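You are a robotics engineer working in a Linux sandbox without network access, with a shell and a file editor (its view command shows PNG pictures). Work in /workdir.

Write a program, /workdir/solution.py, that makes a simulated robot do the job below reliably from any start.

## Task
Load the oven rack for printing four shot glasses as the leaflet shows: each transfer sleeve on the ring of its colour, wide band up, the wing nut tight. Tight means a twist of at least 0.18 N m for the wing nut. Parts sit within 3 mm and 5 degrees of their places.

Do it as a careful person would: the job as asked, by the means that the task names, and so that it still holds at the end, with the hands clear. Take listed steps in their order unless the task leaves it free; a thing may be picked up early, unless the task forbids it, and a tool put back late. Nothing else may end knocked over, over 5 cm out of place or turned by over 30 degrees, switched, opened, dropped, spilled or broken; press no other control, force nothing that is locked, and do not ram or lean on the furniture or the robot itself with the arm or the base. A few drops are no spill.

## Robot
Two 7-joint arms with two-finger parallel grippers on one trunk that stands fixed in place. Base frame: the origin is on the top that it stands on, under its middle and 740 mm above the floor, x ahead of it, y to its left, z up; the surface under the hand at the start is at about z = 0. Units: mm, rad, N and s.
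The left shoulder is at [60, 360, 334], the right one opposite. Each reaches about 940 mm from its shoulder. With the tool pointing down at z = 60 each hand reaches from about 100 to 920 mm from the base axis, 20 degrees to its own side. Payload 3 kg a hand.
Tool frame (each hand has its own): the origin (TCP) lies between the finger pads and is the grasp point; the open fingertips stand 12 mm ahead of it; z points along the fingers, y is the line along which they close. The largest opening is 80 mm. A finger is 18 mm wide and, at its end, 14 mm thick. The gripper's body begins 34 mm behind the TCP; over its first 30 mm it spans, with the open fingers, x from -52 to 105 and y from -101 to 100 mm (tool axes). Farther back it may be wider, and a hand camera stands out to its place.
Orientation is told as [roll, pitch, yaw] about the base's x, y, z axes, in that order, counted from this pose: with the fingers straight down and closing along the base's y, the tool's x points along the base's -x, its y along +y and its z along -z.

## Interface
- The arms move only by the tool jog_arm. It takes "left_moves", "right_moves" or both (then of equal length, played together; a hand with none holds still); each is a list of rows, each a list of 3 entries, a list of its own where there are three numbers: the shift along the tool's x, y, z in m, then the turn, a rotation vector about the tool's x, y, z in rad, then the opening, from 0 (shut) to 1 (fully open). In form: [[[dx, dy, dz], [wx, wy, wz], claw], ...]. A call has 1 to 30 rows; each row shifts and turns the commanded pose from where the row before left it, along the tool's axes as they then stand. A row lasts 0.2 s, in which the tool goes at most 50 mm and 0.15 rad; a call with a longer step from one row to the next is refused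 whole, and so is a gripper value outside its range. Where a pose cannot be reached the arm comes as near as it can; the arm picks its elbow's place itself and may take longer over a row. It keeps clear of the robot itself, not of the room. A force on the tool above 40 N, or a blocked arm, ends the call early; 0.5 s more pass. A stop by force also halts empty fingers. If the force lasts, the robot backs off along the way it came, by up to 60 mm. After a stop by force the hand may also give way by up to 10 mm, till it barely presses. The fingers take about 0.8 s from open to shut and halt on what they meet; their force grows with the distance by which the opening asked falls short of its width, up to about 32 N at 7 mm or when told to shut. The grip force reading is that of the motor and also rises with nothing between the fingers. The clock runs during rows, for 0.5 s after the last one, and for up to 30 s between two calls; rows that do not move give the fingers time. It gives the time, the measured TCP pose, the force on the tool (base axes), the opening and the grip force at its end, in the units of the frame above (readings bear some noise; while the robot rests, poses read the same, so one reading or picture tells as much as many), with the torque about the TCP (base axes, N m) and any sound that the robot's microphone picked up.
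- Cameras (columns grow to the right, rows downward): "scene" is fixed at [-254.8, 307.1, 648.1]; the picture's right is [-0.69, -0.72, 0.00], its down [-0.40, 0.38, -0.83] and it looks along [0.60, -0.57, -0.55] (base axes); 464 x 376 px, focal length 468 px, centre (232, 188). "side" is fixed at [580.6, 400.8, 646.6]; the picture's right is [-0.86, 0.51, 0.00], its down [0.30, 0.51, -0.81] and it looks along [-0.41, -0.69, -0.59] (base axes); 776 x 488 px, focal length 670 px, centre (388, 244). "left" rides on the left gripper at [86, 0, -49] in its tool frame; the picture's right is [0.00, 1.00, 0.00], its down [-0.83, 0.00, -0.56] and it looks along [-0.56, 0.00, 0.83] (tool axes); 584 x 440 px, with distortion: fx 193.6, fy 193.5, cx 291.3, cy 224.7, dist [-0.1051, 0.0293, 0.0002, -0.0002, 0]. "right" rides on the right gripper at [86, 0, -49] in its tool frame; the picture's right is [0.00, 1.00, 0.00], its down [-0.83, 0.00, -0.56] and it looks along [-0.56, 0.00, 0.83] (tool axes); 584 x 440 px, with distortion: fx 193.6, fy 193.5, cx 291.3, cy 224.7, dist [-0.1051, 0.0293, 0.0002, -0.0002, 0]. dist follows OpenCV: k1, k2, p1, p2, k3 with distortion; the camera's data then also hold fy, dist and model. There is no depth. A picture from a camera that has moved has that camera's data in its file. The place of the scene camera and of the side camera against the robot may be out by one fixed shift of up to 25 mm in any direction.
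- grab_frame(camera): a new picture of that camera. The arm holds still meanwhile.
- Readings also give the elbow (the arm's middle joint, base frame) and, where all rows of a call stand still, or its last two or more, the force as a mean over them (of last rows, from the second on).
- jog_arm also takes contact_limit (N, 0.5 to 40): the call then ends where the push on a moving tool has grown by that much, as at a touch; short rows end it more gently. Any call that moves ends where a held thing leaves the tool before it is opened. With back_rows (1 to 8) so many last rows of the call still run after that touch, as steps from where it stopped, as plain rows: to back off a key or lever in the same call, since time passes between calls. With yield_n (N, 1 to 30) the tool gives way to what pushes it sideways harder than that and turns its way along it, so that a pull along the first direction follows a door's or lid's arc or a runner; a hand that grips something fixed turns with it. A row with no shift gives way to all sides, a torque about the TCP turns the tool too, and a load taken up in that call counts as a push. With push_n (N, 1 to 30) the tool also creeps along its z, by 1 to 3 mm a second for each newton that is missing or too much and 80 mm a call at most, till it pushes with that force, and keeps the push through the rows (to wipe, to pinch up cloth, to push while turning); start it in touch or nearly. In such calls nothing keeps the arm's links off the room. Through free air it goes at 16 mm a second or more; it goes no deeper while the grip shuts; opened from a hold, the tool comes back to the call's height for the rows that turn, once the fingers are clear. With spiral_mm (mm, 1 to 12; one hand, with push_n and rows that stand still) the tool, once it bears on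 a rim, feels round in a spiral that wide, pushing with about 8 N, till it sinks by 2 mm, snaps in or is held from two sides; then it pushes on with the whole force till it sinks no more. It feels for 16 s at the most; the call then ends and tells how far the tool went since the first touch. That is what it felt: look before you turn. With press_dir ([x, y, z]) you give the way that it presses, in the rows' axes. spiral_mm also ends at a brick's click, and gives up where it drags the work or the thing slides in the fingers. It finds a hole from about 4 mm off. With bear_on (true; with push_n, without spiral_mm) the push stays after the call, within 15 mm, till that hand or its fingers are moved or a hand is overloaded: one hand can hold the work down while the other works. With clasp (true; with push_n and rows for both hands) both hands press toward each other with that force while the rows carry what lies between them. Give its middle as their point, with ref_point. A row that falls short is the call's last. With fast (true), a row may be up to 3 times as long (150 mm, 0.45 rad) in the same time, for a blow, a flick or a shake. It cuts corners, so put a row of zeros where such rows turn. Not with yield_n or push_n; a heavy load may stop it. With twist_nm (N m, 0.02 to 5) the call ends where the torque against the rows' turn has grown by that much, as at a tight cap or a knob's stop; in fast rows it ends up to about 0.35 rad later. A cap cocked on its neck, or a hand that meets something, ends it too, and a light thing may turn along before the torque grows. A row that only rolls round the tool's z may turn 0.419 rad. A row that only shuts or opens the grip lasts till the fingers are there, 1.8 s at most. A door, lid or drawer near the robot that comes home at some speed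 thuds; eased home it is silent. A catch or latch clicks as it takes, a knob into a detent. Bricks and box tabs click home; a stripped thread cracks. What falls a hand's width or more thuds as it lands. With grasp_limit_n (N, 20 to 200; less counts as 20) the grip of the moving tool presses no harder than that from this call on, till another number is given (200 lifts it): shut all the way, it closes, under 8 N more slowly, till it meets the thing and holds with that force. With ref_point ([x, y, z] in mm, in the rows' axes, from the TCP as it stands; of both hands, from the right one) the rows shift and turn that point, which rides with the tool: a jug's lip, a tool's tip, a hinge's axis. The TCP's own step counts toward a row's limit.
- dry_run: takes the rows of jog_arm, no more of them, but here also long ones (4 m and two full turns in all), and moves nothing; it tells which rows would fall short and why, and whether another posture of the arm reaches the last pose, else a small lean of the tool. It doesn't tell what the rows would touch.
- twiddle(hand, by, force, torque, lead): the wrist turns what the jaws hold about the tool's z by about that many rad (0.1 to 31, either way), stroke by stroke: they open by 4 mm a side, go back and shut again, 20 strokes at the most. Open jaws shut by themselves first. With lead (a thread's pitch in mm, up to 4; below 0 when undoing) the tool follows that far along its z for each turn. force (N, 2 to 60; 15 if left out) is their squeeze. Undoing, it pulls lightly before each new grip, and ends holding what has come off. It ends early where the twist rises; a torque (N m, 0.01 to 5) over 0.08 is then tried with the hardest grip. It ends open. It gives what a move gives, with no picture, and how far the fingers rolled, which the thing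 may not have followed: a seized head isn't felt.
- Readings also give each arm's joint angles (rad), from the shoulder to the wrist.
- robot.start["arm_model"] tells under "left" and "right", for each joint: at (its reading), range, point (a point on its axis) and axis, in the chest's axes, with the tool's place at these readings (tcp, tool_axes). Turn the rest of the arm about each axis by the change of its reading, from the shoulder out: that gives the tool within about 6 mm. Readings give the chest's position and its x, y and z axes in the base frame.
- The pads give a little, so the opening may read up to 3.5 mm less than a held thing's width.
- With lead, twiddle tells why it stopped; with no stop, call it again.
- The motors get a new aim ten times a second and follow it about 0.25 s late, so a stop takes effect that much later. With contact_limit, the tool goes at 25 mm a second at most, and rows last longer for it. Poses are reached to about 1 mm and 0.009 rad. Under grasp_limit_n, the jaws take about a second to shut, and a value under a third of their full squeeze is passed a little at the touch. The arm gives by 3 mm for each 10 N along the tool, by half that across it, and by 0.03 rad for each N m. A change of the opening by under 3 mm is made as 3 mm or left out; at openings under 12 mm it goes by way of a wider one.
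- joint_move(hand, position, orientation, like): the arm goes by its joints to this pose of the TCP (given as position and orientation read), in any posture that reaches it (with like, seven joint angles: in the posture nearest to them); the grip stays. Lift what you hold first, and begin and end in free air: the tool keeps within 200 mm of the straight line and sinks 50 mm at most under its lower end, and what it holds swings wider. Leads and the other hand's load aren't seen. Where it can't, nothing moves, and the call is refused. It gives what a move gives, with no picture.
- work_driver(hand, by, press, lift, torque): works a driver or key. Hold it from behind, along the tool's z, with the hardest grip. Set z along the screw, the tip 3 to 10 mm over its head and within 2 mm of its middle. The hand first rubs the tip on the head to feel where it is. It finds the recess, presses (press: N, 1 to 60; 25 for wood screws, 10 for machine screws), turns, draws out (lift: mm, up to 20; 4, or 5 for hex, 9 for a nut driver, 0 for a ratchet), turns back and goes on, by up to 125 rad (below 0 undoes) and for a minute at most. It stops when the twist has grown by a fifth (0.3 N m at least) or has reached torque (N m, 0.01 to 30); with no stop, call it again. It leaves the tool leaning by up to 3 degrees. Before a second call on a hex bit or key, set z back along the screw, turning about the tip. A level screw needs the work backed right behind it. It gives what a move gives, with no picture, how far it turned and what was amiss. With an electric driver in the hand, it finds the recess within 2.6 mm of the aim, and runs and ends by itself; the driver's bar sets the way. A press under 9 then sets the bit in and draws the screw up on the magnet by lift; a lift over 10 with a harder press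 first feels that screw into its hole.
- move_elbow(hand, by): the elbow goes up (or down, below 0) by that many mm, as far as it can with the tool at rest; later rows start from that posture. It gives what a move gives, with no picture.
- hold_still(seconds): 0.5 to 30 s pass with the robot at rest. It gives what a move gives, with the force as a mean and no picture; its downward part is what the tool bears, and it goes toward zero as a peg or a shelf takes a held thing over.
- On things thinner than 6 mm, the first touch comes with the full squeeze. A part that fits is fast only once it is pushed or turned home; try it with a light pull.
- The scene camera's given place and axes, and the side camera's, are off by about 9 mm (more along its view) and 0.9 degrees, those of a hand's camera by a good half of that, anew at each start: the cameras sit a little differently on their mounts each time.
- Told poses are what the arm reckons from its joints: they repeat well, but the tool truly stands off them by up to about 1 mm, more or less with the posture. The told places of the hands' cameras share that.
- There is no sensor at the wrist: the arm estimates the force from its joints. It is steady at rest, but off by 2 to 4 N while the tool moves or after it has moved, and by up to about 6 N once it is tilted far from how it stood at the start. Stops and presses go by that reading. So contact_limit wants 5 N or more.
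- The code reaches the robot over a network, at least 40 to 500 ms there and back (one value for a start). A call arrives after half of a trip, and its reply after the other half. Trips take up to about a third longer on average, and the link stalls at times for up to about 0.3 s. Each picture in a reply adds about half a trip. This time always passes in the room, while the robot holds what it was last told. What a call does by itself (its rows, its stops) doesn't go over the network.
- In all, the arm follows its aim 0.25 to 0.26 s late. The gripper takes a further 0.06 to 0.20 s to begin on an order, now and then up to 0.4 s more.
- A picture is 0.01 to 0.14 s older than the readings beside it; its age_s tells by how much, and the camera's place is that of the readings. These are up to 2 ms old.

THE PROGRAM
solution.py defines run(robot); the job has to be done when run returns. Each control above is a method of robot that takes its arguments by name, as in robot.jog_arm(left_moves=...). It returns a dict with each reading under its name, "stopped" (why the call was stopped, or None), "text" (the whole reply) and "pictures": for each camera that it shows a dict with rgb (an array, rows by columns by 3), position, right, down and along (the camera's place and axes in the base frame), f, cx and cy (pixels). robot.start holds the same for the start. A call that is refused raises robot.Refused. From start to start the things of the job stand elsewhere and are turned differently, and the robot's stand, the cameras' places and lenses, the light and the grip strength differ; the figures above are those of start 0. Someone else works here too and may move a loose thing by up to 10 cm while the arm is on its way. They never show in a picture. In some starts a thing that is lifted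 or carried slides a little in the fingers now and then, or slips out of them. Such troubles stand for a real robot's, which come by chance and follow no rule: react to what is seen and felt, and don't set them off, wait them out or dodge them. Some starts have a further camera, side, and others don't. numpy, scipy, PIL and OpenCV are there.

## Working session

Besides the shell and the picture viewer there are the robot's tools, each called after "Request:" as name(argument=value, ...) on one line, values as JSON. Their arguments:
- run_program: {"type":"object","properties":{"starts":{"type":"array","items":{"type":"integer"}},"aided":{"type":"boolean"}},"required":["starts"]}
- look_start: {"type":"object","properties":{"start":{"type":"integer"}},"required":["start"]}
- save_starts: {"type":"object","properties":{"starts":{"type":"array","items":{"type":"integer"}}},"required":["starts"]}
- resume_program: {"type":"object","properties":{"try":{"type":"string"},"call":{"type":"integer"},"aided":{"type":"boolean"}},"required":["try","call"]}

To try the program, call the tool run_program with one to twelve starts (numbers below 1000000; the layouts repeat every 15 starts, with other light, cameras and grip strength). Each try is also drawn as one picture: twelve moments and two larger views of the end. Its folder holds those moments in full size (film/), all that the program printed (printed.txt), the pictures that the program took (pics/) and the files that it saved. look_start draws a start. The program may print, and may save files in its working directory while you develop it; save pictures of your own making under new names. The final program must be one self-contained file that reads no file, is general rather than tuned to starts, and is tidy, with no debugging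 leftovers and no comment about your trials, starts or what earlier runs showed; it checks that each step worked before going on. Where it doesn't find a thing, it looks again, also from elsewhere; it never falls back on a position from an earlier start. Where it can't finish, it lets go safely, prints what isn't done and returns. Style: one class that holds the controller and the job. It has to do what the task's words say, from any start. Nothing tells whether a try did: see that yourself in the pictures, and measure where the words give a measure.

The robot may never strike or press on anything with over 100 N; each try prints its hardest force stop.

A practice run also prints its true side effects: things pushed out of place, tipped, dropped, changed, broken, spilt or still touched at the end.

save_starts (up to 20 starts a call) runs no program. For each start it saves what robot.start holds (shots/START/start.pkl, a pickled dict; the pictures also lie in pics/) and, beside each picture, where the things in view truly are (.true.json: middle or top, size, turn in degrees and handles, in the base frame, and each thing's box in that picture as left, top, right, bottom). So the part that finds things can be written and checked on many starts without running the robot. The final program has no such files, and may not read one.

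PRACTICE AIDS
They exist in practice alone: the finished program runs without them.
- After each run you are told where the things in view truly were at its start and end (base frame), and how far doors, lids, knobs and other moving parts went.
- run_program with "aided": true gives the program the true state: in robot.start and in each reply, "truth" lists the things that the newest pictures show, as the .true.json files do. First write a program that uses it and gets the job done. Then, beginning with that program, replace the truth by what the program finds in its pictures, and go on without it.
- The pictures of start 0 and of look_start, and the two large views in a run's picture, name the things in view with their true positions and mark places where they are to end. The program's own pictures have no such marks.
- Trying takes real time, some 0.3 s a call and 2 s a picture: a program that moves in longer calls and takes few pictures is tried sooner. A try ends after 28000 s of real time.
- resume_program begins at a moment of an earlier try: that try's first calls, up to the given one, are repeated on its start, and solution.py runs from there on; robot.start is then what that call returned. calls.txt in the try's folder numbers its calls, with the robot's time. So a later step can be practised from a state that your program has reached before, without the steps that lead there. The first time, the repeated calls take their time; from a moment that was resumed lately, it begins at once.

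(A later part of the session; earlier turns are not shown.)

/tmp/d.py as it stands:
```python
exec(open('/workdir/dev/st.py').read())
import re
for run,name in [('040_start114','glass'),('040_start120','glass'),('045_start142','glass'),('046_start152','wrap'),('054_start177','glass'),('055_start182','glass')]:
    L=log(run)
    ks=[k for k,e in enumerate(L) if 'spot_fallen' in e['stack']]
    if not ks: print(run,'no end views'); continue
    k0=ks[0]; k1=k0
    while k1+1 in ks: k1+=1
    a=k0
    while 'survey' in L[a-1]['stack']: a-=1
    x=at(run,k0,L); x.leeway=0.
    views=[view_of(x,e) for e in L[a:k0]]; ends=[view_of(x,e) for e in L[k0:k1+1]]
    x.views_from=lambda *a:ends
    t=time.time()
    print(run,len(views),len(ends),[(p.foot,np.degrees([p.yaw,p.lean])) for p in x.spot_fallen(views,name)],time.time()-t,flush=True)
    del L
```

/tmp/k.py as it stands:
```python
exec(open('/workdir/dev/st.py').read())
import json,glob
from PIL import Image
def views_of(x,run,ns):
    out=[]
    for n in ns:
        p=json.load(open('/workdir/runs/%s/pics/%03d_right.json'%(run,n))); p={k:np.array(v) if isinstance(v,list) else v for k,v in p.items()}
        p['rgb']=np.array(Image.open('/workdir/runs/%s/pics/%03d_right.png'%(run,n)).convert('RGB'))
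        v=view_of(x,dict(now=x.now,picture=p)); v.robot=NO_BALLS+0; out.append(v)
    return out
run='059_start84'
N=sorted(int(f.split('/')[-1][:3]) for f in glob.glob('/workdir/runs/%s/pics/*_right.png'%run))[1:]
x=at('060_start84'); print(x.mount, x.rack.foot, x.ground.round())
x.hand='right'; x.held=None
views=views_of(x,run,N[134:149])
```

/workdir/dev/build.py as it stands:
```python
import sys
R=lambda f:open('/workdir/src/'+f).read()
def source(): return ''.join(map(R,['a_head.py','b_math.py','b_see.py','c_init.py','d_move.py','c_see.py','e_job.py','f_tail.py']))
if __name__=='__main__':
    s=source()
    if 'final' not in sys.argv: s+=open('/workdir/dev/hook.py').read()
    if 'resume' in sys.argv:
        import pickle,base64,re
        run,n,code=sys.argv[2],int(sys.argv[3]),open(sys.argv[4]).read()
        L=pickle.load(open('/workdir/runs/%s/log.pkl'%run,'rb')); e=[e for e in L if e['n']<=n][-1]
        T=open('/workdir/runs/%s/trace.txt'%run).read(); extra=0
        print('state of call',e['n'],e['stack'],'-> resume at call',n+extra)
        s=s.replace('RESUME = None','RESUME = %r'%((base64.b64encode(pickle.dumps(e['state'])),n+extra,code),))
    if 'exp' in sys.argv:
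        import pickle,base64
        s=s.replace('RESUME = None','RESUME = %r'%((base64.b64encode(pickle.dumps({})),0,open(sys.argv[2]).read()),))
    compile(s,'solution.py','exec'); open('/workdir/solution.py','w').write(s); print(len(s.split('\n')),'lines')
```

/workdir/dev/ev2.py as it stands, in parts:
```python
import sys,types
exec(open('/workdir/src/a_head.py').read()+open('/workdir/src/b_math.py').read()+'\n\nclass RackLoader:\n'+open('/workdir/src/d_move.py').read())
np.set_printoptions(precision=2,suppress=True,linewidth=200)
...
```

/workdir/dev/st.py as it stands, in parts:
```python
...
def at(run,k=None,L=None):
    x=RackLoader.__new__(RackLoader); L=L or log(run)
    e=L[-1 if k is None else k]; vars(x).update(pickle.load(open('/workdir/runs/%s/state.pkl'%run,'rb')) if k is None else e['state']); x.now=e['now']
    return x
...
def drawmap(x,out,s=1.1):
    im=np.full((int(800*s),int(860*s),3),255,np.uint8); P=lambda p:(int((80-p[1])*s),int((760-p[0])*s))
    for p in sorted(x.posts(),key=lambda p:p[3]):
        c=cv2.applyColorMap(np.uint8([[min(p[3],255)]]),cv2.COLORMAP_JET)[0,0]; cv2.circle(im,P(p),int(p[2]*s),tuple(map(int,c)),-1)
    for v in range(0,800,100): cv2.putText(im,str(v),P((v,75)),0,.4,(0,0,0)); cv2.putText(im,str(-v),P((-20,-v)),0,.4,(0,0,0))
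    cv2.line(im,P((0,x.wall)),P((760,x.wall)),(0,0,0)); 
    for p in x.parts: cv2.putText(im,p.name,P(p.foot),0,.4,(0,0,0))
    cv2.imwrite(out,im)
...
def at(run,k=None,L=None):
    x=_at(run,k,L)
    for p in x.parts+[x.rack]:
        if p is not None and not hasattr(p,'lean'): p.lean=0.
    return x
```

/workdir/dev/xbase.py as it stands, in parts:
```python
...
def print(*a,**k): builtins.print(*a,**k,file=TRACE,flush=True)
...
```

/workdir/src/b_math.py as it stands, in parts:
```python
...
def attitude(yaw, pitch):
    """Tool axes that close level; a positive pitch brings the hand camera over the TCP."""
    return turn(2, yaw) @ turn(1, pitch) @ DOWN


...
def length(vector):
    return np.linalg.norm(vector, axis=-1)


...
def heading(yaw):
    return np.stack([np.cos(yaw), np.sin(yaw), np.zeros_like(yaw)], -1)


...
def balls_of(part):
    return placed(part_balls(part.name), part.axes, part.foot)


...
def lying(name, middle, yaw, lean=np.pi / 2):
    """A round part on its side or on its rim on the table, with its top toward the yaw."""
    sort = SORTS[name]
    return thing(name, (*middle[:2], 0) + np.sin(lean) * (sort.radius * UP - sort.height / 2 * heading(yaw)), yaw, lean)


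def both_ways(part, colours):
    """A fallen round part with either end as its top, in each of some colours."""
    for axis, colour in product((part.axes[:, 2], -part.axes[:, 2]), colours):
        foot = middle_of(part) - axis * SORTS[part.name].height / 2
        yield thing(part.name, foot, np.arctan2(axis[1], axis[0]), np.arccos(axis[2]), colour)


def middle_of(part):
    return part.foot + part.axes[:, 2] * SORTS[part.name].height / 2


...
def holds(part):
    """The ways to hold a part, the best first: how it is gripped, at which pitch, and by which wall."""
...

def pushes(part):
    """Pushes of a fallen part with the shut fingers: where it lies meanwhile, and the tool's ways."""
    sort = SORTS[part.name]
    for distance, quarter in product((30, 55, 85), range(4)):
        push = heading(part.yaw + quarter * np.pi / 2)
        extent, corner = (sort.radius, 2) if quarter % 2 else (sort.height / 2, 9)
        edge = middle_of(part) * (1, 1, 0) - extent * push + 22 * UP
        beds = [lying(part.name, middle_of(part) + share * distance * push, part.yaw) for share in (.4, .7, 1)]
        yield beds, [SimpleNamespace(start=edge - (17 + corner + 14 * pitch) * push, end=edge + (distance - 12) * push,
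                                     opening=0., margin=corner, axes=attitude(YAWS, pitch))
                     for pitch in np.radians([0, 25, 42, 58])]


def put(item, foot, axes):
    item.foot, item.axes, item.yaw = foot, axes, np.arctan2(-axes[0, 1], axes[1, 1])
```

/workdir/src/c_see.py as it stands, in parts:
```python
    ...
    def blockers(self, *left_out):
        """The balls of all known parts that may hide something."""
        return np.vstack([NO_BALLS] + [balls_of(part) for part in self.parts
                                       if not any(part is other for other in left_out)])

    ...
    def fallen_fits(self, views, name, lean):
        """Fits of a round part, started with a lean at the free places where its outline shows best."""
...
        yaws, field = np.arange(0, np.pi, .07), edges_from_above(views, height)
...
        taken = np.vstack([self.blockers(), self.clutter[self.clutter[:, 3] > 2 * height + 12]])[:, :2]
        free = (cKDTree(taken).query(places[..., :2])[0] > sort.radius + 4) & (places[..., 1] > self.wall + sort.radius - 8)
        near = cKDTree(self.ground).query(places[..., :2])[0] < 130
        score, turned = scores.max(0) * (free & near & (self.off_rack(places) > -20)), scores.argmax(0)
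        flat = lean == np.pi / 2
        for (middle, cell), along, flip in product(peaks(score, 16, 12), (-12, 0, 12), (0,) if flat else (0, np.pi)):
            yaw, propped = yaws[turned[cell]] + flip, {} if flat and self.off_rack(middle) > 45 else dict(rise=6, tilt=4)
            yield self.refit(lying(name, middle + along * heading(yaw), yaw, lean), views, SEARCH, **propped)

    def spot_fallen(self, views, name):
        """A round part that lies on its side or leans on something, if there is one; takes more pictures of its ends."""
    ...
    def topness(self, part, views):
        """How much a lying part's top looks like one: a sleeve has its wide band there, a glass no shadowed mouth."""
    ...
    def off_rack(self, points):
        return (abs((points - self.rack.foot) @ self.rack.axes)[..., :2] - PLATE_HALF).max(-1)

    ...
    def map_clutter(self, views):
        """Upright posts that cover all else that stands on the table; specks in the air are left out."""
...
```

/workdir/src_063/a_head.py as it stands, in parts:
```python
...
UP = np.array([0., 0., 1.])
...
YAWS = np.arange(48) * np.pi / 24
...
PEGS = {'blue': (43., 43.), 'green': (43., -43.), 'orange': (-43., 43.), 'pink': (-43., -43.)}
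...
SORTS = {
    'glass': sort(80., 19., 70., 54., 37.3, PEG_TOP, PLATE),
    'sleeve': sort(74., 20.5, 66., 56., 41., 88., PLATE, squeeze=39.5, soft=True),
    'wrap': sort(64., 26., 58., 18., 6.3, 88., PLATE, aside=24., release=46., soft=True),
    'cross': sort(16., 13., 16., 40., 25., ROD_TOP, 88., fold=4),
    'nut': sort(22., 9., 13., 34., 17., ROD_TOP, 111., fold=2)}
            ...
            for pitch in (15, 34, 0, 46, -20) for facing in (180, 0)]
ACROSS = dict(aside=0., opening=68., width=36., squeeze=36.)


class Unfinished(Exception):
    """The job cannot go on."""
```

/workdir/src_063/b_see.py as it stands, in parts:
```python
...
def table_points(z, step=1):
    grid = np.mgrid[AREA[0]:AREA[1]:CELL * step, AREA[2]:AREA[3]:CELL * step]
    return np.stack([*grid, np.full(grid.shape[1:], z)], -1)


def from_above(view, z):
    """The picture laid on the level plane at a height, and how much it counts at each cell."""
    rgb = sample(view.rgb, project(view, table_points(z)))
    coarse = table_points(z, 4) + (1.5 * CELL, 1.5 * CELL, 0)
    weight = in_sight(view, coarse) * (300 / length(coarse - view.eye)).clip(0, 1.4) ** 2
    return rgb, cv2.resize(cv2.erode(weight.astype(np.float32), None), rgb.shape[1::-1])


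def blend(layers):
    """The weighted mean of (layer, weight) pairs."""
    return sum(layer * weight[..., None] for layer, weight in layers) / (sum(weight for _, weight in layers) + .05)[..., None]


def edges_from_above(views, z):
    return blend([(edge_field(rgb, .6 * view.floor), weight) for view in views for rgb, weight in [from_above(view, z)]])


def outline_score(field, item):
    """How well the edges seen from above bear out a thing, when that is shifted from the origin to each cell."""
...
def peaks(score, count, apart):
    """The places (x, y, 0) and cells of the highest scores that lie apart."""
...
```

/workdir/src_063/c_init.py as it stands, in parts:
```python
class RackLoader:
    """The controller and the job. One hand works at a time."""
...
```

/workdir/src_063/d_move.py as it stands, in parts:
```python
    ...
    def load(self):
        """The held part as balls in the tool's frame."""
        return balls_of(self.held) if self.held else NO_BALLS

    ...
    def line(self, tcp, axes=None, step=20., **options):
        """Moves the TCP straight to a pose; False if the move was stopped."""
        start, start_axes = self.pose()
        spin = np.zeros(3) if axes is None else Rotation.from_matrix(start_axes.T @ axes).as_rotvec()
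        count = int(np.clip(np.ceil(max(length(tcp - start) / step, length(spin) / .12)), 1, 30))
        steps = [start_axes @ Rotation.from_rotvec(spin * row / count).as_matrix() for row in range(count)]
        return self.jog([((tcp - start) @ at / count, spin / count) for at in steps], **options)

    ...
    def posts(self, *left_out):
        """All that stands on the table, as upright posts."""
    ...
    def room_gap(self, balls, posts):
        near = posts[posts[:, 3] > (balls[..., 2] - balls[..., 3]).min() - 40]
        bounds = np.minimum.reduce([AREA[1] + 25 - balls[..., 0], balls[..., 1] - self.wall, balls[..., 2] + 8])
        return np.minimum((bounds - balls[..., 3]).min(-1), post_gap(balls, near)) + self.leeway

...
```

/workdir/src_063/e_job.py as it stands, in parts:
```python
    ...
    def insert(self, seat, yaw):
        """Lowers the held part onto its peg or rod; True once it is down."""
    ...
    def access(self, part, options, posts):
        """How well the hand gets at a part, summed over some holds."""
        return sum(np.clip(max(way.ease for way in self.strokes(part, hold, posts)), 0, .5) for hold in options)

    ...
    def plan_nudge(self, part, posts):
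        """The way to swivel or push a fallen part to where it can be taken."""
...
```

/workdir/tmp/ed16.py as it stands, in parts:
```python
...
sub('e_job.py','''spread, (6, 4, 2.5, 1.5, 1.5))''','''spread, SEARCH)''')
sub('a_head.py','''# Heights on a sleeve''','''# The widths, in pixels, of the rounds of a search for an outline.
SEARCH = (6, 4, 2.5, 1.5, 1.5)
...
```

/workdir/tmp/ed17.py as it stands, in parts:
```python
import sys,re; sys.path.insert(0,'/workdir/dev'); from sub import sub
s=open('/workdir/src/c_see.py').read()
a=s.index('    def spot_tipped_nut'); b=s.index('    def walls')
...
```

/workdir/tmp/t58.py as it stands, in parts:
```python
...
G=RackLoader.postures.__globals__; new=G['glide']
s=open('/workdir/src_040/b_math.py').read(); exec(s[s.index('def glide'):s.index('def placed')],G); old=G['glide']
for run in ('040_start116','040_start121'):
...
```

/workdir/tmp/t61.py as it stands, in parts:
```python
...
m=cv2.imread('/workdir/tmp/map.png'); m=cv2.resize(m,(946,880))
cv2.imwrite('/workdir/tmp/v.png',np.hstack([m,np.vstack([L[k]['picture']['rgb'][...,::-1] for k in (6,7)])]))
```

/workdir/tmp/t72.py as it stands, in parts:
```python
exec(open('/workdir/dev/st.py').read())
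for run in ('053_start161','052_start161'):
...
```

```bash
cd /workdir; cat > /tmp/m.py <<'E'
exec(open('/workdir/dev/st.py').read())
d,views=pickle.load(open('/tmp/st84.pkl','rb')); x=RackLoader.__new__(RackLoader); vars(x).update(d); self=x
name='sleeve'; lean=np.pi/2
sort, places, height = SORTS[name], table_points(0), middle_of(lying(name, (0, 0), 0., lean))[2]
yaws, field = np.arange(0, np.pi, .07), edges_from_above(views, height)
scores = np.array([outline_score(field, lying(name, (0, 0), yaw, lean)) for yaw in yaws])
taken = np.vstack([self.blockers(), self.clutter[self.clutter[:, 3] > 2 * height + 12]])[:, :2]
free = (cKDTree(taken).query(places[..., :2])[0] > sort.radius + 4) & (places[..., 1] > self.wall + sort.radius - 8)
near = cKDTree(self.ground).query(places[..., :2])[0] < 130
score, turned = scores.max(0) * (free & near & (self.off_rack(places) > -20)), scores.argmax(0)
for m,c in peaks(score,24,12): print(m,round(score[c],3),np.degrees(yaws[turned[c]]).round())
c=np.unravel_index(length(places-(348,-645,0)).argmin(),score.shape); print(score[c],scores[:,c[0],c[1]].round(2))
rgb=blend([from_above(v,height) for v in views]); 
im=np.hstack([rgb[150:330,20:160].clip(0,255)*1.5,np.dstack([length(field)[150:330,20:160]*400]*3),np.dstack([score[150:330,20:160]*800]*3)]).clip(0,255).astype(np.uint8)
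cv2.imwrite('/tmp/v.png',cv2.resize(im[...,::-1],None,fx=2.5,fy=2.5))
E
python /tmp/m.py
```

```text
[224.5 -56.5   0. ] 0.58 88.0
[212.5 -55.    0. ] 0.486 88.0
[223.  -44.5   0. ] 0.413 92.0
[ 338.5 -640.     0. ] 0.4 80.0
[ 326.5 -638.5    0. ] 0.386 84.0
[ 337. -652.    0.] 0.376 76.0
[ 365.5 -650.5    0. ] 0.354 84.0
[ 373.  -305.5    0. ] 0.342 92.0
[ 160.  -359.5    0. ] 0.339 88.0
[ 344.5 -472.     0. ] 0.339 124.0
[224.5 -76.    0. ] 0.334 92.0
[ 353.5 -353.5    0. ] 0.315 52.0
[ 352.  -200.5    0. ] 0.314 128.0
[205.  -74.5   0. ] 0.313 4.0
[ 157.  -347.5    0. ] 0.313 96.0
[ 259.  -470.5    0. ] 0.309 120.0
[ 353.5 -650.5    0. ] 0.308 84.0
[ 268.  -641.5    0. ] 0.305 0.0
[ 350.5 -482.5    0. ] 0.299 120.0
[ 260.5 -287.5    0. ] 0.298 40.0
[ 328.  -626.5    0. ] 0.297 84.0
[ 155.5 -335.5    0. ] 0.292 100.0
[ 395.5 -161.5    0. ] 0.288 156.0
[260.5 -53.5   0. ] 0.284 100.0
0.25453997 [0.09 0.03 0.01 0.   0.01 0.01 0.02 0.04 0.06 0.08 0.1  0.13 0.16 0.18 0.2  0.22 0.23 0.25 0.25 0.25 0.24 0.24 0.24 0.25 0.24 0.2  0.16 0.14 0.1  0.06 0.03 0.03 0.03 0.02 0.02 0.04 0.07 0.1  0.12 0.12 0.12 0.13 0.13
 0.11 0.08]
```

View /tmp/v.png

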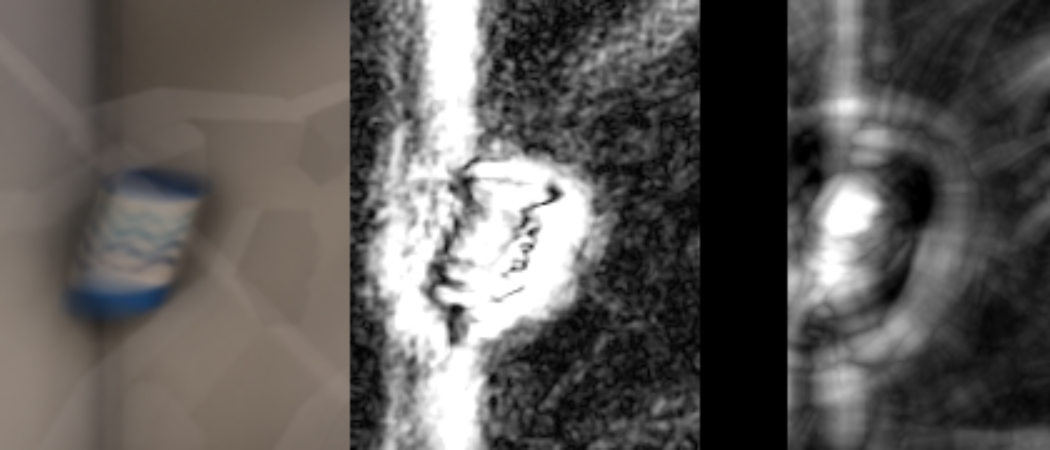

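```bash
cd /workdir; python - <<'E'
import sys; sys.path.insert(0,'/workdir/dev'); from sub import sub
sub('c_see.py','''along, flip in product(peaks(score, 16, 12), (-12, 0, 12), (0,) if flat else (0, np.pi)):
            yaw, propped = yaws[turned[cell]] + flip, {} if flat and self.off_rack(middle) > 45 else dict(rise=6, tilt=4)
''','''along, quarter in product(peaks(score, 16, 12), (-12, 0, 12), range(2 if flat else 4)):
            yaw = yaws[turned[cell]] + quarter * np.pi / 2
            propped = {} if flat and self.off_rack(middle) > 45 else dict(rise=6, tilt=4)
''')
E
cat > /tmp/l.py <<'E'
exec(open('/tmp/k.py').read())
d,views=pickle.load(open('/tmp/st84.pkl','rb')); vars(x).update({k:v for k,v in d.items()})
x.parts=[p for p in x.parts if p.colour not in('blue','orange')]
print([(p.name,p.seat) for p in x.parts])
def show(ps): print([(p.colour,p.foot.round(),np.degrees([p.yaw,p.lean]).round()) for p in ps],flush=True)
x.views_from=lambda *a:[]
t=time.time(); show(x.spot_fallen(list(views),'sleeve')); print(time.time()-t)
views=views_of(x,run,N[103:119]); ends=views_of(x,run,N[119:121])
x.clutter=x.map_clutter(views[:8]); x.views_from=lambda *a:ends
for k in range(2):
    f=x.spot_fallen(views,'sleeve'); show(f); x.parts+=f
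    for w in both_ways(f[0],PEGS): print('   ',w.colour,round(np.degrees(w.yaw)),round(x.topness(w,views),2))
E
(python /tmp/l.py > /tmp/l.out 2>&1 &) ; python /tmp/d.py; sleep 20; cat /tmp/l.out
```

```text
040_start114 no end views
040_start120 16 2 [(array([ 373.66, -469.58,   19.  ]), array([-177.64,   90.  ]))] 33.039053440093994
045_start142 15 2 [(array([ 396.05, -479.15,   19.  ]), array([71.08, 90.  ]))] 34.24607300758362
046_start152 15 2 [(array([ 234.81, -105.24,   26.  ]), array([-142.75,   90.  ]))] 36.2853319644928
054_start177 16 2 [(array([ 402.51, -519.88,   18.24]), array([130.5 ,  81.88]))] 32.85637831687927
055_start182 16 2 [(array([ 399.81, -361.12,   19.  ]), array([-46.45,  90.  ]))] 30.656692028045654
{'right': array([ 4.63, -1.81, -4.96, -0.04, -0.36,  1.23]), 'left': array([0., 0., 0., 0., 0., 0.])} [ 262.04 -367.38    0.  ] [[ 361. -553.]
 [ 264. -606.]
 [ 181. -594.]
 [ 405. -625.]
 [ 221. -173.]
 [ 225. -247.]
 [ 301. -238.]
 [ 310. -141.]
 [ 412. -201.]
 [ 376. -328.]
 [ 402. -434.]
 [ 226. -507.]
 [ 298. -518.]
 [ 428. -517.]
 [ 292. -667.]
 [ 428. -513.]
 [ 311. -141.]
 [ 226. -247.]
 [ 221. -173.]
 [ 301. -238.]
 [ 412. -201.]
 [ 376. -328.]]
[('glass', 'orange'), ('glass', 'pink'), ('glass', 'blue'), ('glass', 'green'), ('sleeve', 'pink'), ('sleeve', 'green')]
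[('blue', array([ 313., -633.,   21.]), array([-19.,  90.]))]
37.502439975738525
[('orange', array([ 415., -496.,   23.]), array([138.,  91.]))]
    blue 138 0.0
    green 138 0.0
    orange 138 0.69
    pink 138 0.0
    blue -42 0.0
    green -42 0.0
    orange -42 0.04
    pink -42 0.0
[('blue', array([ 313., -634.,   21.]), array([-19.,  90.]))]
    blue -19 0.83
    green -19 0.0
    orange -19 0.0
    pink -19 0.0
    blue 161 0.0
    green 161 0.0
    orange 161 0.0
    pink 161 0.0
```

```bash
cd /workdir; time python /tmp/i.py; python - <<'E'
exec(open('/workdir/dev/st.py').read())
ims=[]
for run in ('061_start86','062_start90'):
    x=at(run); print(run,[(p.name,p.foot.round(),np.degrees([p.yaw,p.lean]).round()) for p in x.parts if p.lean],x.wall)
    drawmap(x,'/tmp/v.png',.8); im=cv2.imread('/tmp/v.png')
    p=[p for p in x.parts if p.lean][0]; P=lambda p:(int((80-p[1])*.8),int((760-p[0])*.8))
    cv2.line(im,P(p.foot),P(p.foot+80*p.axes[:,2]),(255,0,255),3); ims.append(im)
cv2.imwrite('/tmp/v.png',np.hstack(ims))
E
```

```text
061_start86 gap 9.506723403930664
   side+1 at -34 [(np.float64(0.18), 22, 42, 165, 20), (np.float64(0.04), 32, 42, 165, 18)]
   side+1 at +0 [(np.float64(1.0), 32, 42, 158, 18), (np.float64(0.78), 22, 42, 158, 20), (np.float64(0.57), 22, -25, 15, 16)]
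   side+1 at +34 [(np.float64(1.12), 40, 42, 158, 8), (np.float64(0.99), 40, -25, 352, 6), (np.float64(0.88), 32, 42, 158, 14)]
   side-1 at -34 []
   side-1 at +0 []
   side-1 at +34 [(np.float64(0.84), 40, -25, 345, 10), (np.float64(0.82), 40, 42, 165, 8), (np.float64(0.65), 40, 58, 165, 8)]
   end+1 at -14 [(np.float64(1.25), 40, -25, 352, 16), (np.float64(1.15), 40, 42, 202, 14), (np.float64(0.92), 32, 42, 202, 22)]
   end+1 at +0 [(np.float64(1.26), 40, 42, 158, 18), (np.float64(1.26), 32, 42, 158, 22), (np.float64(1.16), 22, 42, 150, 24)]
   end+1 at +14 [(np.float64(1.35), 40, 0, 338, 14), (np.float64(1.35), 32, 0, 338, 18), (np.float64(1.35), 22, 0, 352, 20)]
   end-1 at -14 []
   end-1 at +0 [(np.float64(0.11), 40, -25, 15, 26), (np.float64(0.08), 40, -40, 22, 26), (np.float64(0.07), 40, 42, 202, 26)]
   end-1 at +14 [(np.float64(1.25), 40, 42, 158, 22), (np.float64(0.96), 32, 42, 202, 26), (np.float64(0.8), 40, 58, 150, 26)]
062_start90 gap 10.587857708143588
   side+1 at -31 [(np.float64(1.31), 40, 58, 105, 12), (np.float64(1.31), 40, -40, 278, 12), (np.float64(1.3), 32, 58, 112, 16)]
   side+1 at +0 []
   side+1 at +31 []
   side-1 at -31 [(np.float64(0.41), 40, -40, 270, 8)]
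   side-1 at +0 []
   side-1 at +31 []
   end+1 at -14 []
   end+1 at +0 []
   end+1 at +14 []
   end-1 at -14 [(np.float64(1.31), 40, -40, 270, 26), (np.float64(1.31), 32, -40, 270, 28), (np.float64(1.25), 32, 58, 105, 28)]
   end-1 at +0 [(np.float64(1.32), 40, -25, 270, 28), (np.float64(1.32), 32, -25, 270, 30), (np.float64(1.32), 22, -25, 270, 32)]
   end-1 at +14 [(np.float64(1.32), 40, -25, 292, 26), (np.float64(1.32), 32, -25, 278, 30), (np.float64(1.32), 22, -25, 270, 30)]
061_start86 [('glass', array([ 484., -377.,   19.]), array([111.,  90.]))] -689.5
062_start90 [('sleeve', array([ 450., -548.,   21.]), array([-17.,  90.]))] -590.5
real	0m42.308s
user	0m39.930s
sys	0m2.546s
```

View /tmp/v.png

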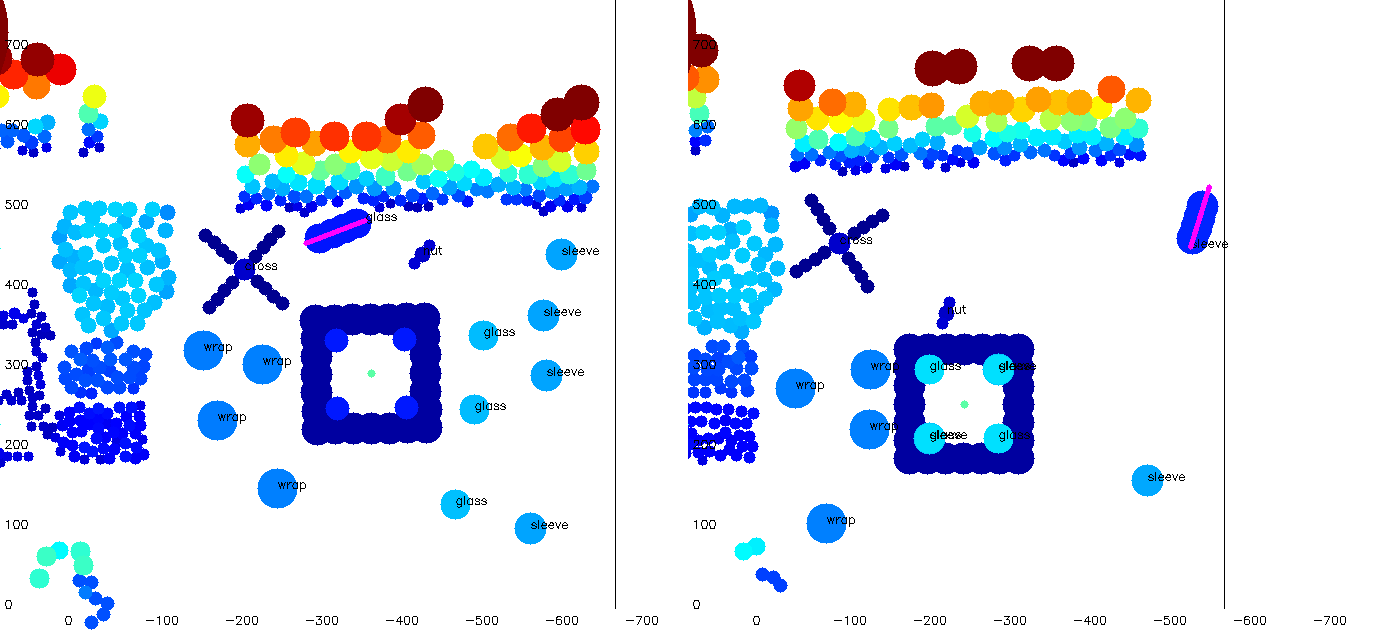

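```bash
cd /workdir; python - <<'E'
import sys; sys.path.insert(0,'/workdir/dev'); from sub import sub
sub('b_math.py','''        push = heading(part.yaw + quarter * np.pi / 2)
        extent, corner = (sort.radius, 2) if quarter % 2 else (sort.height / 2, 9)
        edge = middle_of(part) * (1, 1, 0) - extent * push + 22 * UP
        beds = [lying(part.name, middle_of(part) + share * distance * push, part.yaw) for share in (.4, .7, 1)]
        yield beds, [SimpleNamespace(start=edge - (17 + corner + 14 * pitch) * push, end=edge + (distance - 12) * push,
                                     opening=0., margin=corner, axes=attitude(YAWS, pitch))
                     for pitch in np.radians([0, 25, 42, 58])]
''','''        push = heading(part.yaw + quarter * np.pi / 2)
        extent, corner = (sort.radius, 2) if quarter % 2 else (sort.height / 2, 9)
        touches = [(0, 22, 17), (0, 22, 24), (0, 22, 31)]
        touches += [(along, 2 * sort.radius - 3, gap) for along in (0, 31, -31) for gap in (5, 10, 16)] * (quarter % 2)
        edges = [(middle_of(part) * (1, 1, 0) - extent * push + along * heading(part.yaw) + z * UP, gap)
                 for along, z, gap in touches]
        beds = [lying(part.name, middle_of(part) + share * distance * push, part.yaw) for share in (.4, .7, 1)]
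        yield beds, [SimpleNamespace(start=edge - (gap + corner) * push, end=edge + (distance - 12) * push,
                                     opening=0., margin=corner, axes=attitude(YAWS, pitch))
                     for edge, gap in edges for pitch in np.radians([0, 25, -25, 42, -40, 58])]
''')
E
cat > /tmp/n.py <<'E'
exec(open('/workdir/dev/st.py').read())
for run in ('061_start86','062_start90'):
    x=at(run); part=[p for p in x.parts if p.lean][0]; posts=x.posts(part)
    for x.leeway in (0.,4.):
        t=time.time(); w=x.plan_nudge(part,posts); print(run,x.leeway,{k:v for k,v in vars(w).items() if k not in('q','axes')},time.time()-t,flush=True)
    for beds,ways in pushes(part):
        print('   ',middle_of(beds[-1]).round(),'gap %.0f'%min(x.room_gap(balls_of(b),posts) for b in beds),'access %.2f'%x.access(beds[-1],holds(part),posts))
E
python /tmp/n.py
```

```text
061_start86 0.0 {'ease': 0.0} 7.642688512802124
061_start86 4.0 {'start': array([ 482.92, -300.91,   35.  ]), 'end': array([ 436.28, -318.94,   35.  ]), 'opening': 0.0, 'margin': 2, 'ease': np.float64(0.29375007034554856)} 8.116023302078247
    [ 459. -311.   19.] gap 11 access 0.00
    [ 442. -350.   19.] gap 12 access 0.00
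    [ 481. -367.   19.] gap -13 access 0.00
    [ 498. -328.   19.] gap -16 access 0.00
    [ 450. -288.   19.] gap 3 access 0.92
    [ 419. -359.   19.] gap 12 access 3.99
    [ 490. -391.   19.] gap -14 access 0.00
    [ 521. -319.   19.] gap -23 access 0.00
    [ 439. -260.   19.] gap -12 access 0.06
    [ 391. -370.   19.] gap -3 access 2.50
    [ 500. -418.   19.] gap -20 access 0.00
    [ 549. -309.   19.] gap -24 access 0.00
062_start90 0.0 {'ease': 0.0} 3.401552438735962
062_start90 4.0 {'start': array([ 447.97, -575.59,   38.  ]), 'end': array([ 462.8 , -527.84,   38.  ]), 'opening': 0.0, 'margin': 2, 'ease': np.float64(0.330566302901339)} 5.537697792053223
    [ 514. -567.   21.] gap 2 access 0.00
    [ 495. -530.   21.] gap 12 access 0.00
    [ 457. -550.   21.] gap 12 access 0.00
    [ 477. -587.   21.] gap -18 access 0.00
    [ 538. -575.   21.] gap -6 access 0.00
    [ 502. -506.   21.] gap 12 access 0.39
    [ 433. -542.   21.] gap 12 access 0.00
    [ 469. -611.   21.] gap -42 access 0.00
    [ 567. -584.   21.] gap -15 access 0.00
    [ 511. -477.   21.] gap 12 access 1.57
    [ 405. -533.   21.] gap 12 access 0.00
    [ 461. -640.   21.] gap -71 access 0.00
```

```bash
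cd /workdir; python - <<'E'
import sys; sys.path.insert(0,'/workdir/dev'); from sub import sub
s=open('/workdir/src/b_math.py').read()
a=s.index('def pushes(part)'); b=s.index('def put(item')
s=s[:a]+'''def pushes(part):
    """Pushes of a fallen part with the shut fingers: where it lies meanwhile, and the tool's ways."""
    sort, middle = SORTS[part.name], middle_of(part) * (1, 1, 0)
    for distance, quarter in product((30, 55, 85), range(4)):
        push = heading(part.yaw + quarter * np.pi / 2)
        extent, margin, touches = (sort.radius, 2, SIDE_TOUCHES) if quarter % 2 else (sort.height / 2, 9, END_TOUCHES)
        edges = [(middle + along * heading(part.yaw) + z * UP - extent * push, gap) for along, z, gap in touches]
        beds = [lying(part.name, middle + share * distance * push, part.yaw) for share in (.4, .7, 1)]
        yield beds, [SimpleNamespace(start=edge - gap * push, end=edge + (distance - 12) * push,
                                     opening=0., margin=margin, axes=attitude(YAWS, pitch))
                     for edge, gap in edges for pitch in np.radians([0, 25, -25, 42, -40, 58])]


'''+s[b:]
open('/workdir/src/b_math.py','w').write(s)
sub('a_head.py','''ACROSS = dict(aside=0., opening=68., width=36., squeeze=36.)
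''','''ACROSS = dict(aside=0., opening=68., width=36., squeeze=36.)
# Where a push on a fallen part begins: along its axis, above the table, and away from it.
END_TOUCHES = list(product([0], [22], (26, 33, 40)))
SIDE_TOUCHES = list(product([0], [22], (19, 26, 33))) + list(product((0, 31, -31), [36], (7, 12, 18)))
''')
E
python dev/again.py
```

```text
1754 lines
059_start84 356 662.0
059_start86 37 72.2
059_start90 370 658.0
059_start82 77 145.6
```

Request:
resume_program(try="059_start86", call=37, aided=true)

```text
start 86: the program crashed; ended at 1228 s after 471 calls; force stops 0; side effects: none; picture: runs/064_start86/film.png
truly, at the start (base frame, mm): oven rack middle [293.0, -384.0, 59.0], turned -89.0 degrees; sunrise transfer sleeve middle [366.0, -599.0, 37.0], turned -89.0 degrees; silicone wrap middle [150.0, -267.0, 32.0], turned -106.0 degrees; white shot glass middle [248.0, -513.0, 40.0], turned -80.0 degrees; silicone wrap middle [234.0, -191.0, 32.0], turned -78.0 degrees; white shot glass middle [341.0, -525.0, 40.0], turned -89.0 degrees; mountain transfer sleeve middle [443.0, -622.0, 37.0], turned -67.0 degrees; silicone wrap middle [305.0, -248.0, 32.0], turned -90.0 degrees; white shot glass middle [430.0, -510.0, 40.0], turned -112.0 degrees; wave transfer sleeve middle [291.0, -603.0, 37.0], turned -37.0 degrees; silicone wrap middle [322.0, -174.0, 32.0], turned -85.0 degrees; hold-down cross middle [424.0, -225.0, 8.0], turned -87.0 degrees; wing nut middle [443.0, -449.0, 11.0], turned -36.0 degrees; leaflet middle [585.0, -441.0, 139.0], turned -90.0 degrees; shipping label middle [412.0, -65.0, 75.0], turned -90.0 degrees; label feeder middle [438.0, -65.0, 38.0], turned -90.0 degrees
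truly, at the end (base frame, mm): oven rack middle [293.0, -384.0, 59.0], turned -89.0 degrees; white shot glass middle [335.0, -340.0, 48.0], turned -99.0 degrees; sunrise transfer sleeve middle [366.0, -599.0, 37.0], turned -89.0 degrees; silicone wrap middle [150.0, -267.0, 32.0], turned -106.0 degrees; white shot glass middle [250.0, -428.0, 48.0], turned -109.0 degrees; flower transfer sleeve middle [100.0, -583.0, 37.0], turned -84.0 degrees; silicone wrap middle [234.0, -191.0, 32.0], turned -78.0 degrees; white shot glass middle [249.0, -341.0, 48.0], turned -58.0 degrees; mountain transfer sleeve middle [443.0, -622.0, 37.0], turned -67.0 degrees; silicone wrap middle [305.0, -248.0, 32.0], turned -90.0 degrees; white shot glass middle [470.0, -339.0, 19.0], turned -159.0 degrees; wave transfer sleeve middle [291.0, -603.0, 37.0], turned -37.0 degrees; silicone wrap middle [322.0, -174.0, 32.0], turned -85.0 degrees; hold-down cross middle [424.0, -225.0, 8.0], turned -87.0 degrees; wing nut middle [443.0, -448.0, 11.0], turned -40.0 degrees; shipping label middle [412.0, -65.0, 75.0], turned -90.0 degrees
Traceback (most recent call last):
  File "solution.py", line 1748, in run
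    import base64; vars(x).update(pickle.loads(base64.b64decode(RESUME[0]))); rec.n = RESUME[1]; exec(RESUME[2], dict(globals(), x=x, rec=rec))
                                                                                                 ~~~~^^^^^^^^^^^^^^^^^^^^^^^^^^^^^^^^^^^^^^^^^^
  File "<string>", line 11, in <module>
  File "solution.py", line 1734, in g
    try: r = fn(self, *a, **k)
             ~~^^^^^^^^^^^^^^^
  File "solution.py", line 1649, in load_all
    raise Unfinished(f'a {name} is not to be seen' if self.missing(name) else f'a {name} would not go on the rack')
<run_path>.Unfinished: a glass would not go on the rack
```

Request:
resume_program(try="059_start90", call=370, aided=true)

```text
start 90: the program crashed; ended at 1367 s after 329 calls; force stops 1, the hardest at 40 N; side effects: none; picture: runs/065_start90/film.png
truly, at the start (base frame, mm): oven rack middle [234.0, -286.0, 59.0], turned -90.0 degrees; white shot glass middle [179.0, -428.0, 40.0], turned -70.0 degrees; sunrise transfer sleeve middle [370.0, -455.0, 37.0], turned -89.0 degrees; silicone wrap middle [223.0, -147.0, 32.0], turned -76.0 degrees; white shot glass middle [292.0, -414.0, 40.0], turned -76.0 degrees; flower transfer sleeve middle [160.0, -494.0, 37.0], turned -84.0 degrees; silicone wrap middle [106.0, -93.0, 32.0], turned -85.0 degrees; white shot glass middle [446.0, -367.0, 40.0], turned -96.0 degrees; mountain transfer sleeve middle [464.0, -524.0, 37.0], turned -86.0 degrees; silicone wrap middle [299.0, -148.0, 32.0], turned -80.0 degrees; white shot glass middle [371.0, -392.0, 40.0], turned -81.0 degrees; wave transfer sleeve middle [302.0, -522.0, 37.0], turned -15.0 degrees; silicone wrap middle [275.0, -54.0, 32.0], turned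 -96.0 degrees; hold-down cross middle [456.0, -108.0, 8.0], turned -102.0 degrees; wing nut middle [369.0, -242.0, 11.0], turned -18.0 degrees; shipping label middle [412.0, 35.0, 75.0], turned -90.0 degrees
truly, at the end (base frame, mm): oven rack middle [255.0, -265.0, 59.0], turned -90.0 degrees; white shot glass middle [298.0, -307.0, 48.0], turned -47.0 degrees; sunrise transfer sleeve middle [212.0, -222.0, 45.0], turned -94.0 degrees; silicone wrap middle [223.0, -147.0, 32.0], turned -76.0 degrees; white shot glass middle [299.0, -221.0, 48.0], turned 110.0 degrees; flower transfer sleeve middle [212.0, -308.0, 45.0], turned -139.0 degrees; silicone wrap middle [106.0, -93.0, 32.0], turned -85.0 degrees; white shot glass middle [211.0, -307.0, 48.0], turned 136.0 degrees; mountain transfer sleeve middle [298.0, -308.0, 45.0], turned -132.0 degrees; silicone wrap middle [299.0, -148.0, 32.0], turned -80.0 degrees; white shot glass middle [212.0, -222.0, 48.0], turned -73.0 degrees; wave transfer sleeve middle [486.0, -558.0, 21.0], turned -107.0 degrees; silicone wrap middle [275.0, -54.0, 32.0], turned -96.0 degrees; hold-down cross middle [456.0, -108.0, 8.0], turned -102.0 degrees; wing nut middle [369.0, -242.0, 11.0], turned -18.0 degrees; shipping label middle [412.0, 35.0, 75.0], turned -90.0 degrees
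Traceback (most recent call last):
  File "solution.py", line 1748, in run
    import base64; vars(x).update(pickle.loads(base64.b64decode(RESUME[0]))); rec.n = RESUME[1]; exec(RESUME[2], dict(globals(), x=x, rec=rec))
                                                                                                 ~~~~^^^^^^^^^^^^^^^^^^^^^^^^^^^^^^^^^^^^^^^^^^
  File "<string>", line 11, in <module>
  File "solution.py", line 1734, in g
    try: r = fn(self, *a, **k)
             ~~^^^^^^^^^^^^^^^
  File "solution.py", line 1649, in load_all
    raise Unfinished(f'a {name} is not to be seen' if self.missing(name) else f'a {name} would not go on the rack')
<run_path>.Unfinished: a sleeve would not go on the rack
```

```bash
cd /workdir; F='JM extra\|< refit\|joint r\|pic \[\|< access\|< plan_transfer\|spot_parts\|views_from\|calibrate\|fallen_fits\|free_spots\|shows\|find_\|map_cl\|measure_held\|aim \|sight'; for r in 064_start86 065_start90; do echo == $r; grep -n "nudge <\|STOP\|REFUSED" runs/$r/trace.txt | grep -v "plan_nudge" | cut -c1-230 | head -14; done; n=$(grep -n " < nudge" runs/064_start86/trace.txt | grep True | head -1 | cut -d: -f1); sed -n "$((n-16)),$((n))p" runs/064_start86/trace.txt | grep -v "JM extra" | cut -c1-250;  n=$(grep -n " < nudge" runs/065_start90/trace.txt | grep True | head -1 | cut -d: -f1); sed -n "$((n-16)),$((n))p" runs/065_start90/trace.txt | grep -v "JM extra" | cut -c1-250
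```

```text
== 064_start86
180:      #116 jog_a r t206 [250.6, -339.6, 81.5] [0, 43, 46] F [0.9, -0.7, 2.1] Tz 0.02 w 37.1 22.1 {'contact_limit': 6} STOP stopped in row 2 (right hand): the force on the tool changed by as much as was asked; the commanded pos
244:      #141 jog_a r t235 [251.5, -429.7, 81.2] [0, 34, -52] F [0.1, 0.5, 1.3] Tz 0.18 w 37.4 22.4 {'contact_limit': 6} STOP stopped in row 2 (right hand): the force on the tool changed by as much as was asked; the commanded pos
379:  < nudge <glass [ 484.27 -376.38   19.  ] y111 tilt90.0> = False
381:  < nudge <glass [ 247.79 -341.73    7.93] y31 q0.95 @orange> = False
383:  < nudge <glass [ 250.09 -428.09    8.46] y-29 q0.96 @pink> = False
385:  < nudge <glass [ 334.11 -339.47    8.65] y1 q0.91 @blue> = False
454:  < nudge <glass [ 484.27 -376.38   19.  ] y111 tilt90.0> = False
456:  < nudge <glass [ 247.79 -341.73    7.93] y31 q0.95 @orange> = False
458:  < nudge <glass [ 250.09 -428.09    8.46] y-29 q0.96 @pink> = False
460:  < nudge <glass [ 334.11 -339.47    8.65] y1 q0.91 @blue> = False
529:  < nudge <glass [ 484.27 -376.38   19.  ] y111 tilt90.0> = False (8s)
531:  < nudge <glass [ 247.79 -341.73    7.93] y31 q0.95 @orange> = False
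533:  < nudge <glass [ 250.09 -428.09    8.46] y-29 q0.96 @pink> = False
535:  < nudge <glass [ 334.11 -339.47    8.65] y1 q0.91 @blue> = False
== 065_start90
220:  < nudge <sleeve:orange [ 211.73 -221.65    8.22] y-0 @orange> = False
222:  < nudge <sleeve:green [ 297.53 -307.85    8.22] y-0 @green> = False
224:  < nudge <sleeve:blue [ 604.79 -406.48    0.  ] y-0 q0.57> = False
226:  < nudge <sleeve:pink [ 211.31 -307.98    8.  ] y-53 q0.95 @pink> = False
247:  < nudge <sleeve:orange [ 211.73 -221.65    8.22] y-0 @orange> = False
249:  < nudge <sleeve:green [ 297.53 -307.85    8.22] y-0 @green> = False
251:  < nudge <sleeve:blue [ 604.79 -406.48    0.  ] y-0 q0.57> = False
253:  < nudge <sleeve:pink [ 211.31 -307.98    8.  ] y-53 q0.95 @pink> = False
274:  < nudge <sleeve:orange [ 211.73 -221.65    8.22] y-0 @orange> = False
276:  < nudge <sleeve:green [ 297.53 -307.85    8.22] y-0 @green> = False
278:  < nudge <sleeve:blue [ 604.79 -406.48    0.  ] y-0 q0.57> = False
280:  < nudge <sleeve:pink [ 211.31 -307.98    8.  ] y-53 q0.95 @pink> = False
351:  < nudge <sleeve:orange [ 211.74 -221.96    8.22] y-0 @orange> = False
353:  < nudge <sleeve:green [ 297.53 -308.17    8.22] y-0 @green> = False
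    < access <sleeve [ 397.96 -531.24   20.5 ] y-17 tilt90.0> [13] arr(503, 4) = 0.00
    < access <sleeve [ 475.77 -466.47   20.5 ] y-17 tilt90.0> [13] arr(503, 4) = 1.58
    < access <sleeve [ 369.32 -522.31   20.5 ] y-17 tilt90.0> [13] arr(503, 4) = 0.00
   < plan_nudge <sleeve:blue [ 450.46 -547.62   20.5 ] y-17 tilt90.0> arr(503, 4) = {start=[ 446.52 -580.43   36.  ] end=[ 462.89 -527.92   36.  ] opening=0.00 margin=2 axes=arr(3, 3) ease=0.10} (6s)
      #652 joint r t1288 [419.2, -478.0, 252.6] [-16, 7, -23] F [0.1, 0.5, -0.1] Tz 0.26 w 55.8 0.2 q [-1.1, -0.5, 0.9, 2.6, 0.1, 1.0, 0.0]   
      #653 joint r t1290 [462.3, -507.0, 231.7] [-15, -19, -53] F [-0.9, 1.5, 0.1] Tz 0.28 w 55.8 0.0 q [-1.5, -0.7, 1.3, 2.6, 0.4, 0.7, 0.4]   
      #654 joint r t1291 [450.6, -574.3, 181.0] [-1, -39, -88] F [-1.3, 3.7, 0.9] Tz 0.29 w 56.1 0.4 q [-1.8, -1.0, 1.7, 2.7, 0.8, 0.4, 0.8]  STOP stopped (right hand): the force on the tool passed its limit at 40 N (the readings are from after the s
      #655 joint r t1293 [461.6, -503.1, 235.7] [-16, -19, -51] F [-1.2, 0.3, -1.0] Tz 0.38 w 55.8 0.1 q [-1.5, -0.7, 1.3, 2.6, 0.4, 0.7, 0.4]   
      #656 joint r t1294 [417.5, -477.6, 254.7] [-16, 8, -22] F [-0.5, 0.9, -2.3] Tz 0.35 w 55.8 0.1 q [-1.1, -0.5, 0.9, 2.6, 0.1, 1.0, -0.0]   
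      #657 joint r t1296 [346.5, -492.9, 241.8] [0, 34, 12] F [-1.0, -0.3, -1.1] Tz 0.2 w 55.8 0.1 q [-0.8, -0.3, 0.5, 2.6, -0.2, 1.3, -0.5]   
  < nudge <sleeve:blue [ 450.46 -547.62   20.5 ] y-17 tilt90.0> = True (15s)sed: invalid option -- '1'
Usage: sed [OPTION]... {script-only-if-no-other-script} [input-file]...

  -n, --quiet, --silent
                 suppress automatic printing of pattern space
      --debug
                 annotate program execution
  -e script, --expression=script
                 add the script to the commands to be executed
  -f script-file, --file=script-file
                 add the contents of script-file to the commands to be executed
  --follow-symlinks
                 follow symlinks when processing in place
  -i[SUFFIX], --in-place[=SUFFIX]
                 edit files in place (makes backup if SUFFIX supplied)
  -l N, --line-length=N
                 specify the desired line-wrap length for the 'l' command
  --posix
                 disable all GNU extensions.
  -E, -r, --regexp-extended
                 use extended regular expressions in the script
                 (for portability use POSIX -E).
  -s, --separate
                 consider files as separate rather than as a single,
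                 continuous long stream.
      --sandbox
                 operate in sandbox mode (disable e/r/w commands).
  -u, --unbuffered
                 load minimal amounts of data from the input files and flush
                 the output buffers more often
  -z, --null-data
                 separate lines by NUL characters
      --help     display this help and exit
      --version  output version information and exit

If no -e, --expression, -f, or --file option is given, then the first
non-option argument is taken as the sed script to interpret.  All
remaining arguments are names of input files; if no input files are
specified, then the standard input is read.

GNU sed home page: <https://www.gnu.org/software/sed/>.
General help using GNU software: <https://www.gnu.org/gethelp/>.
```

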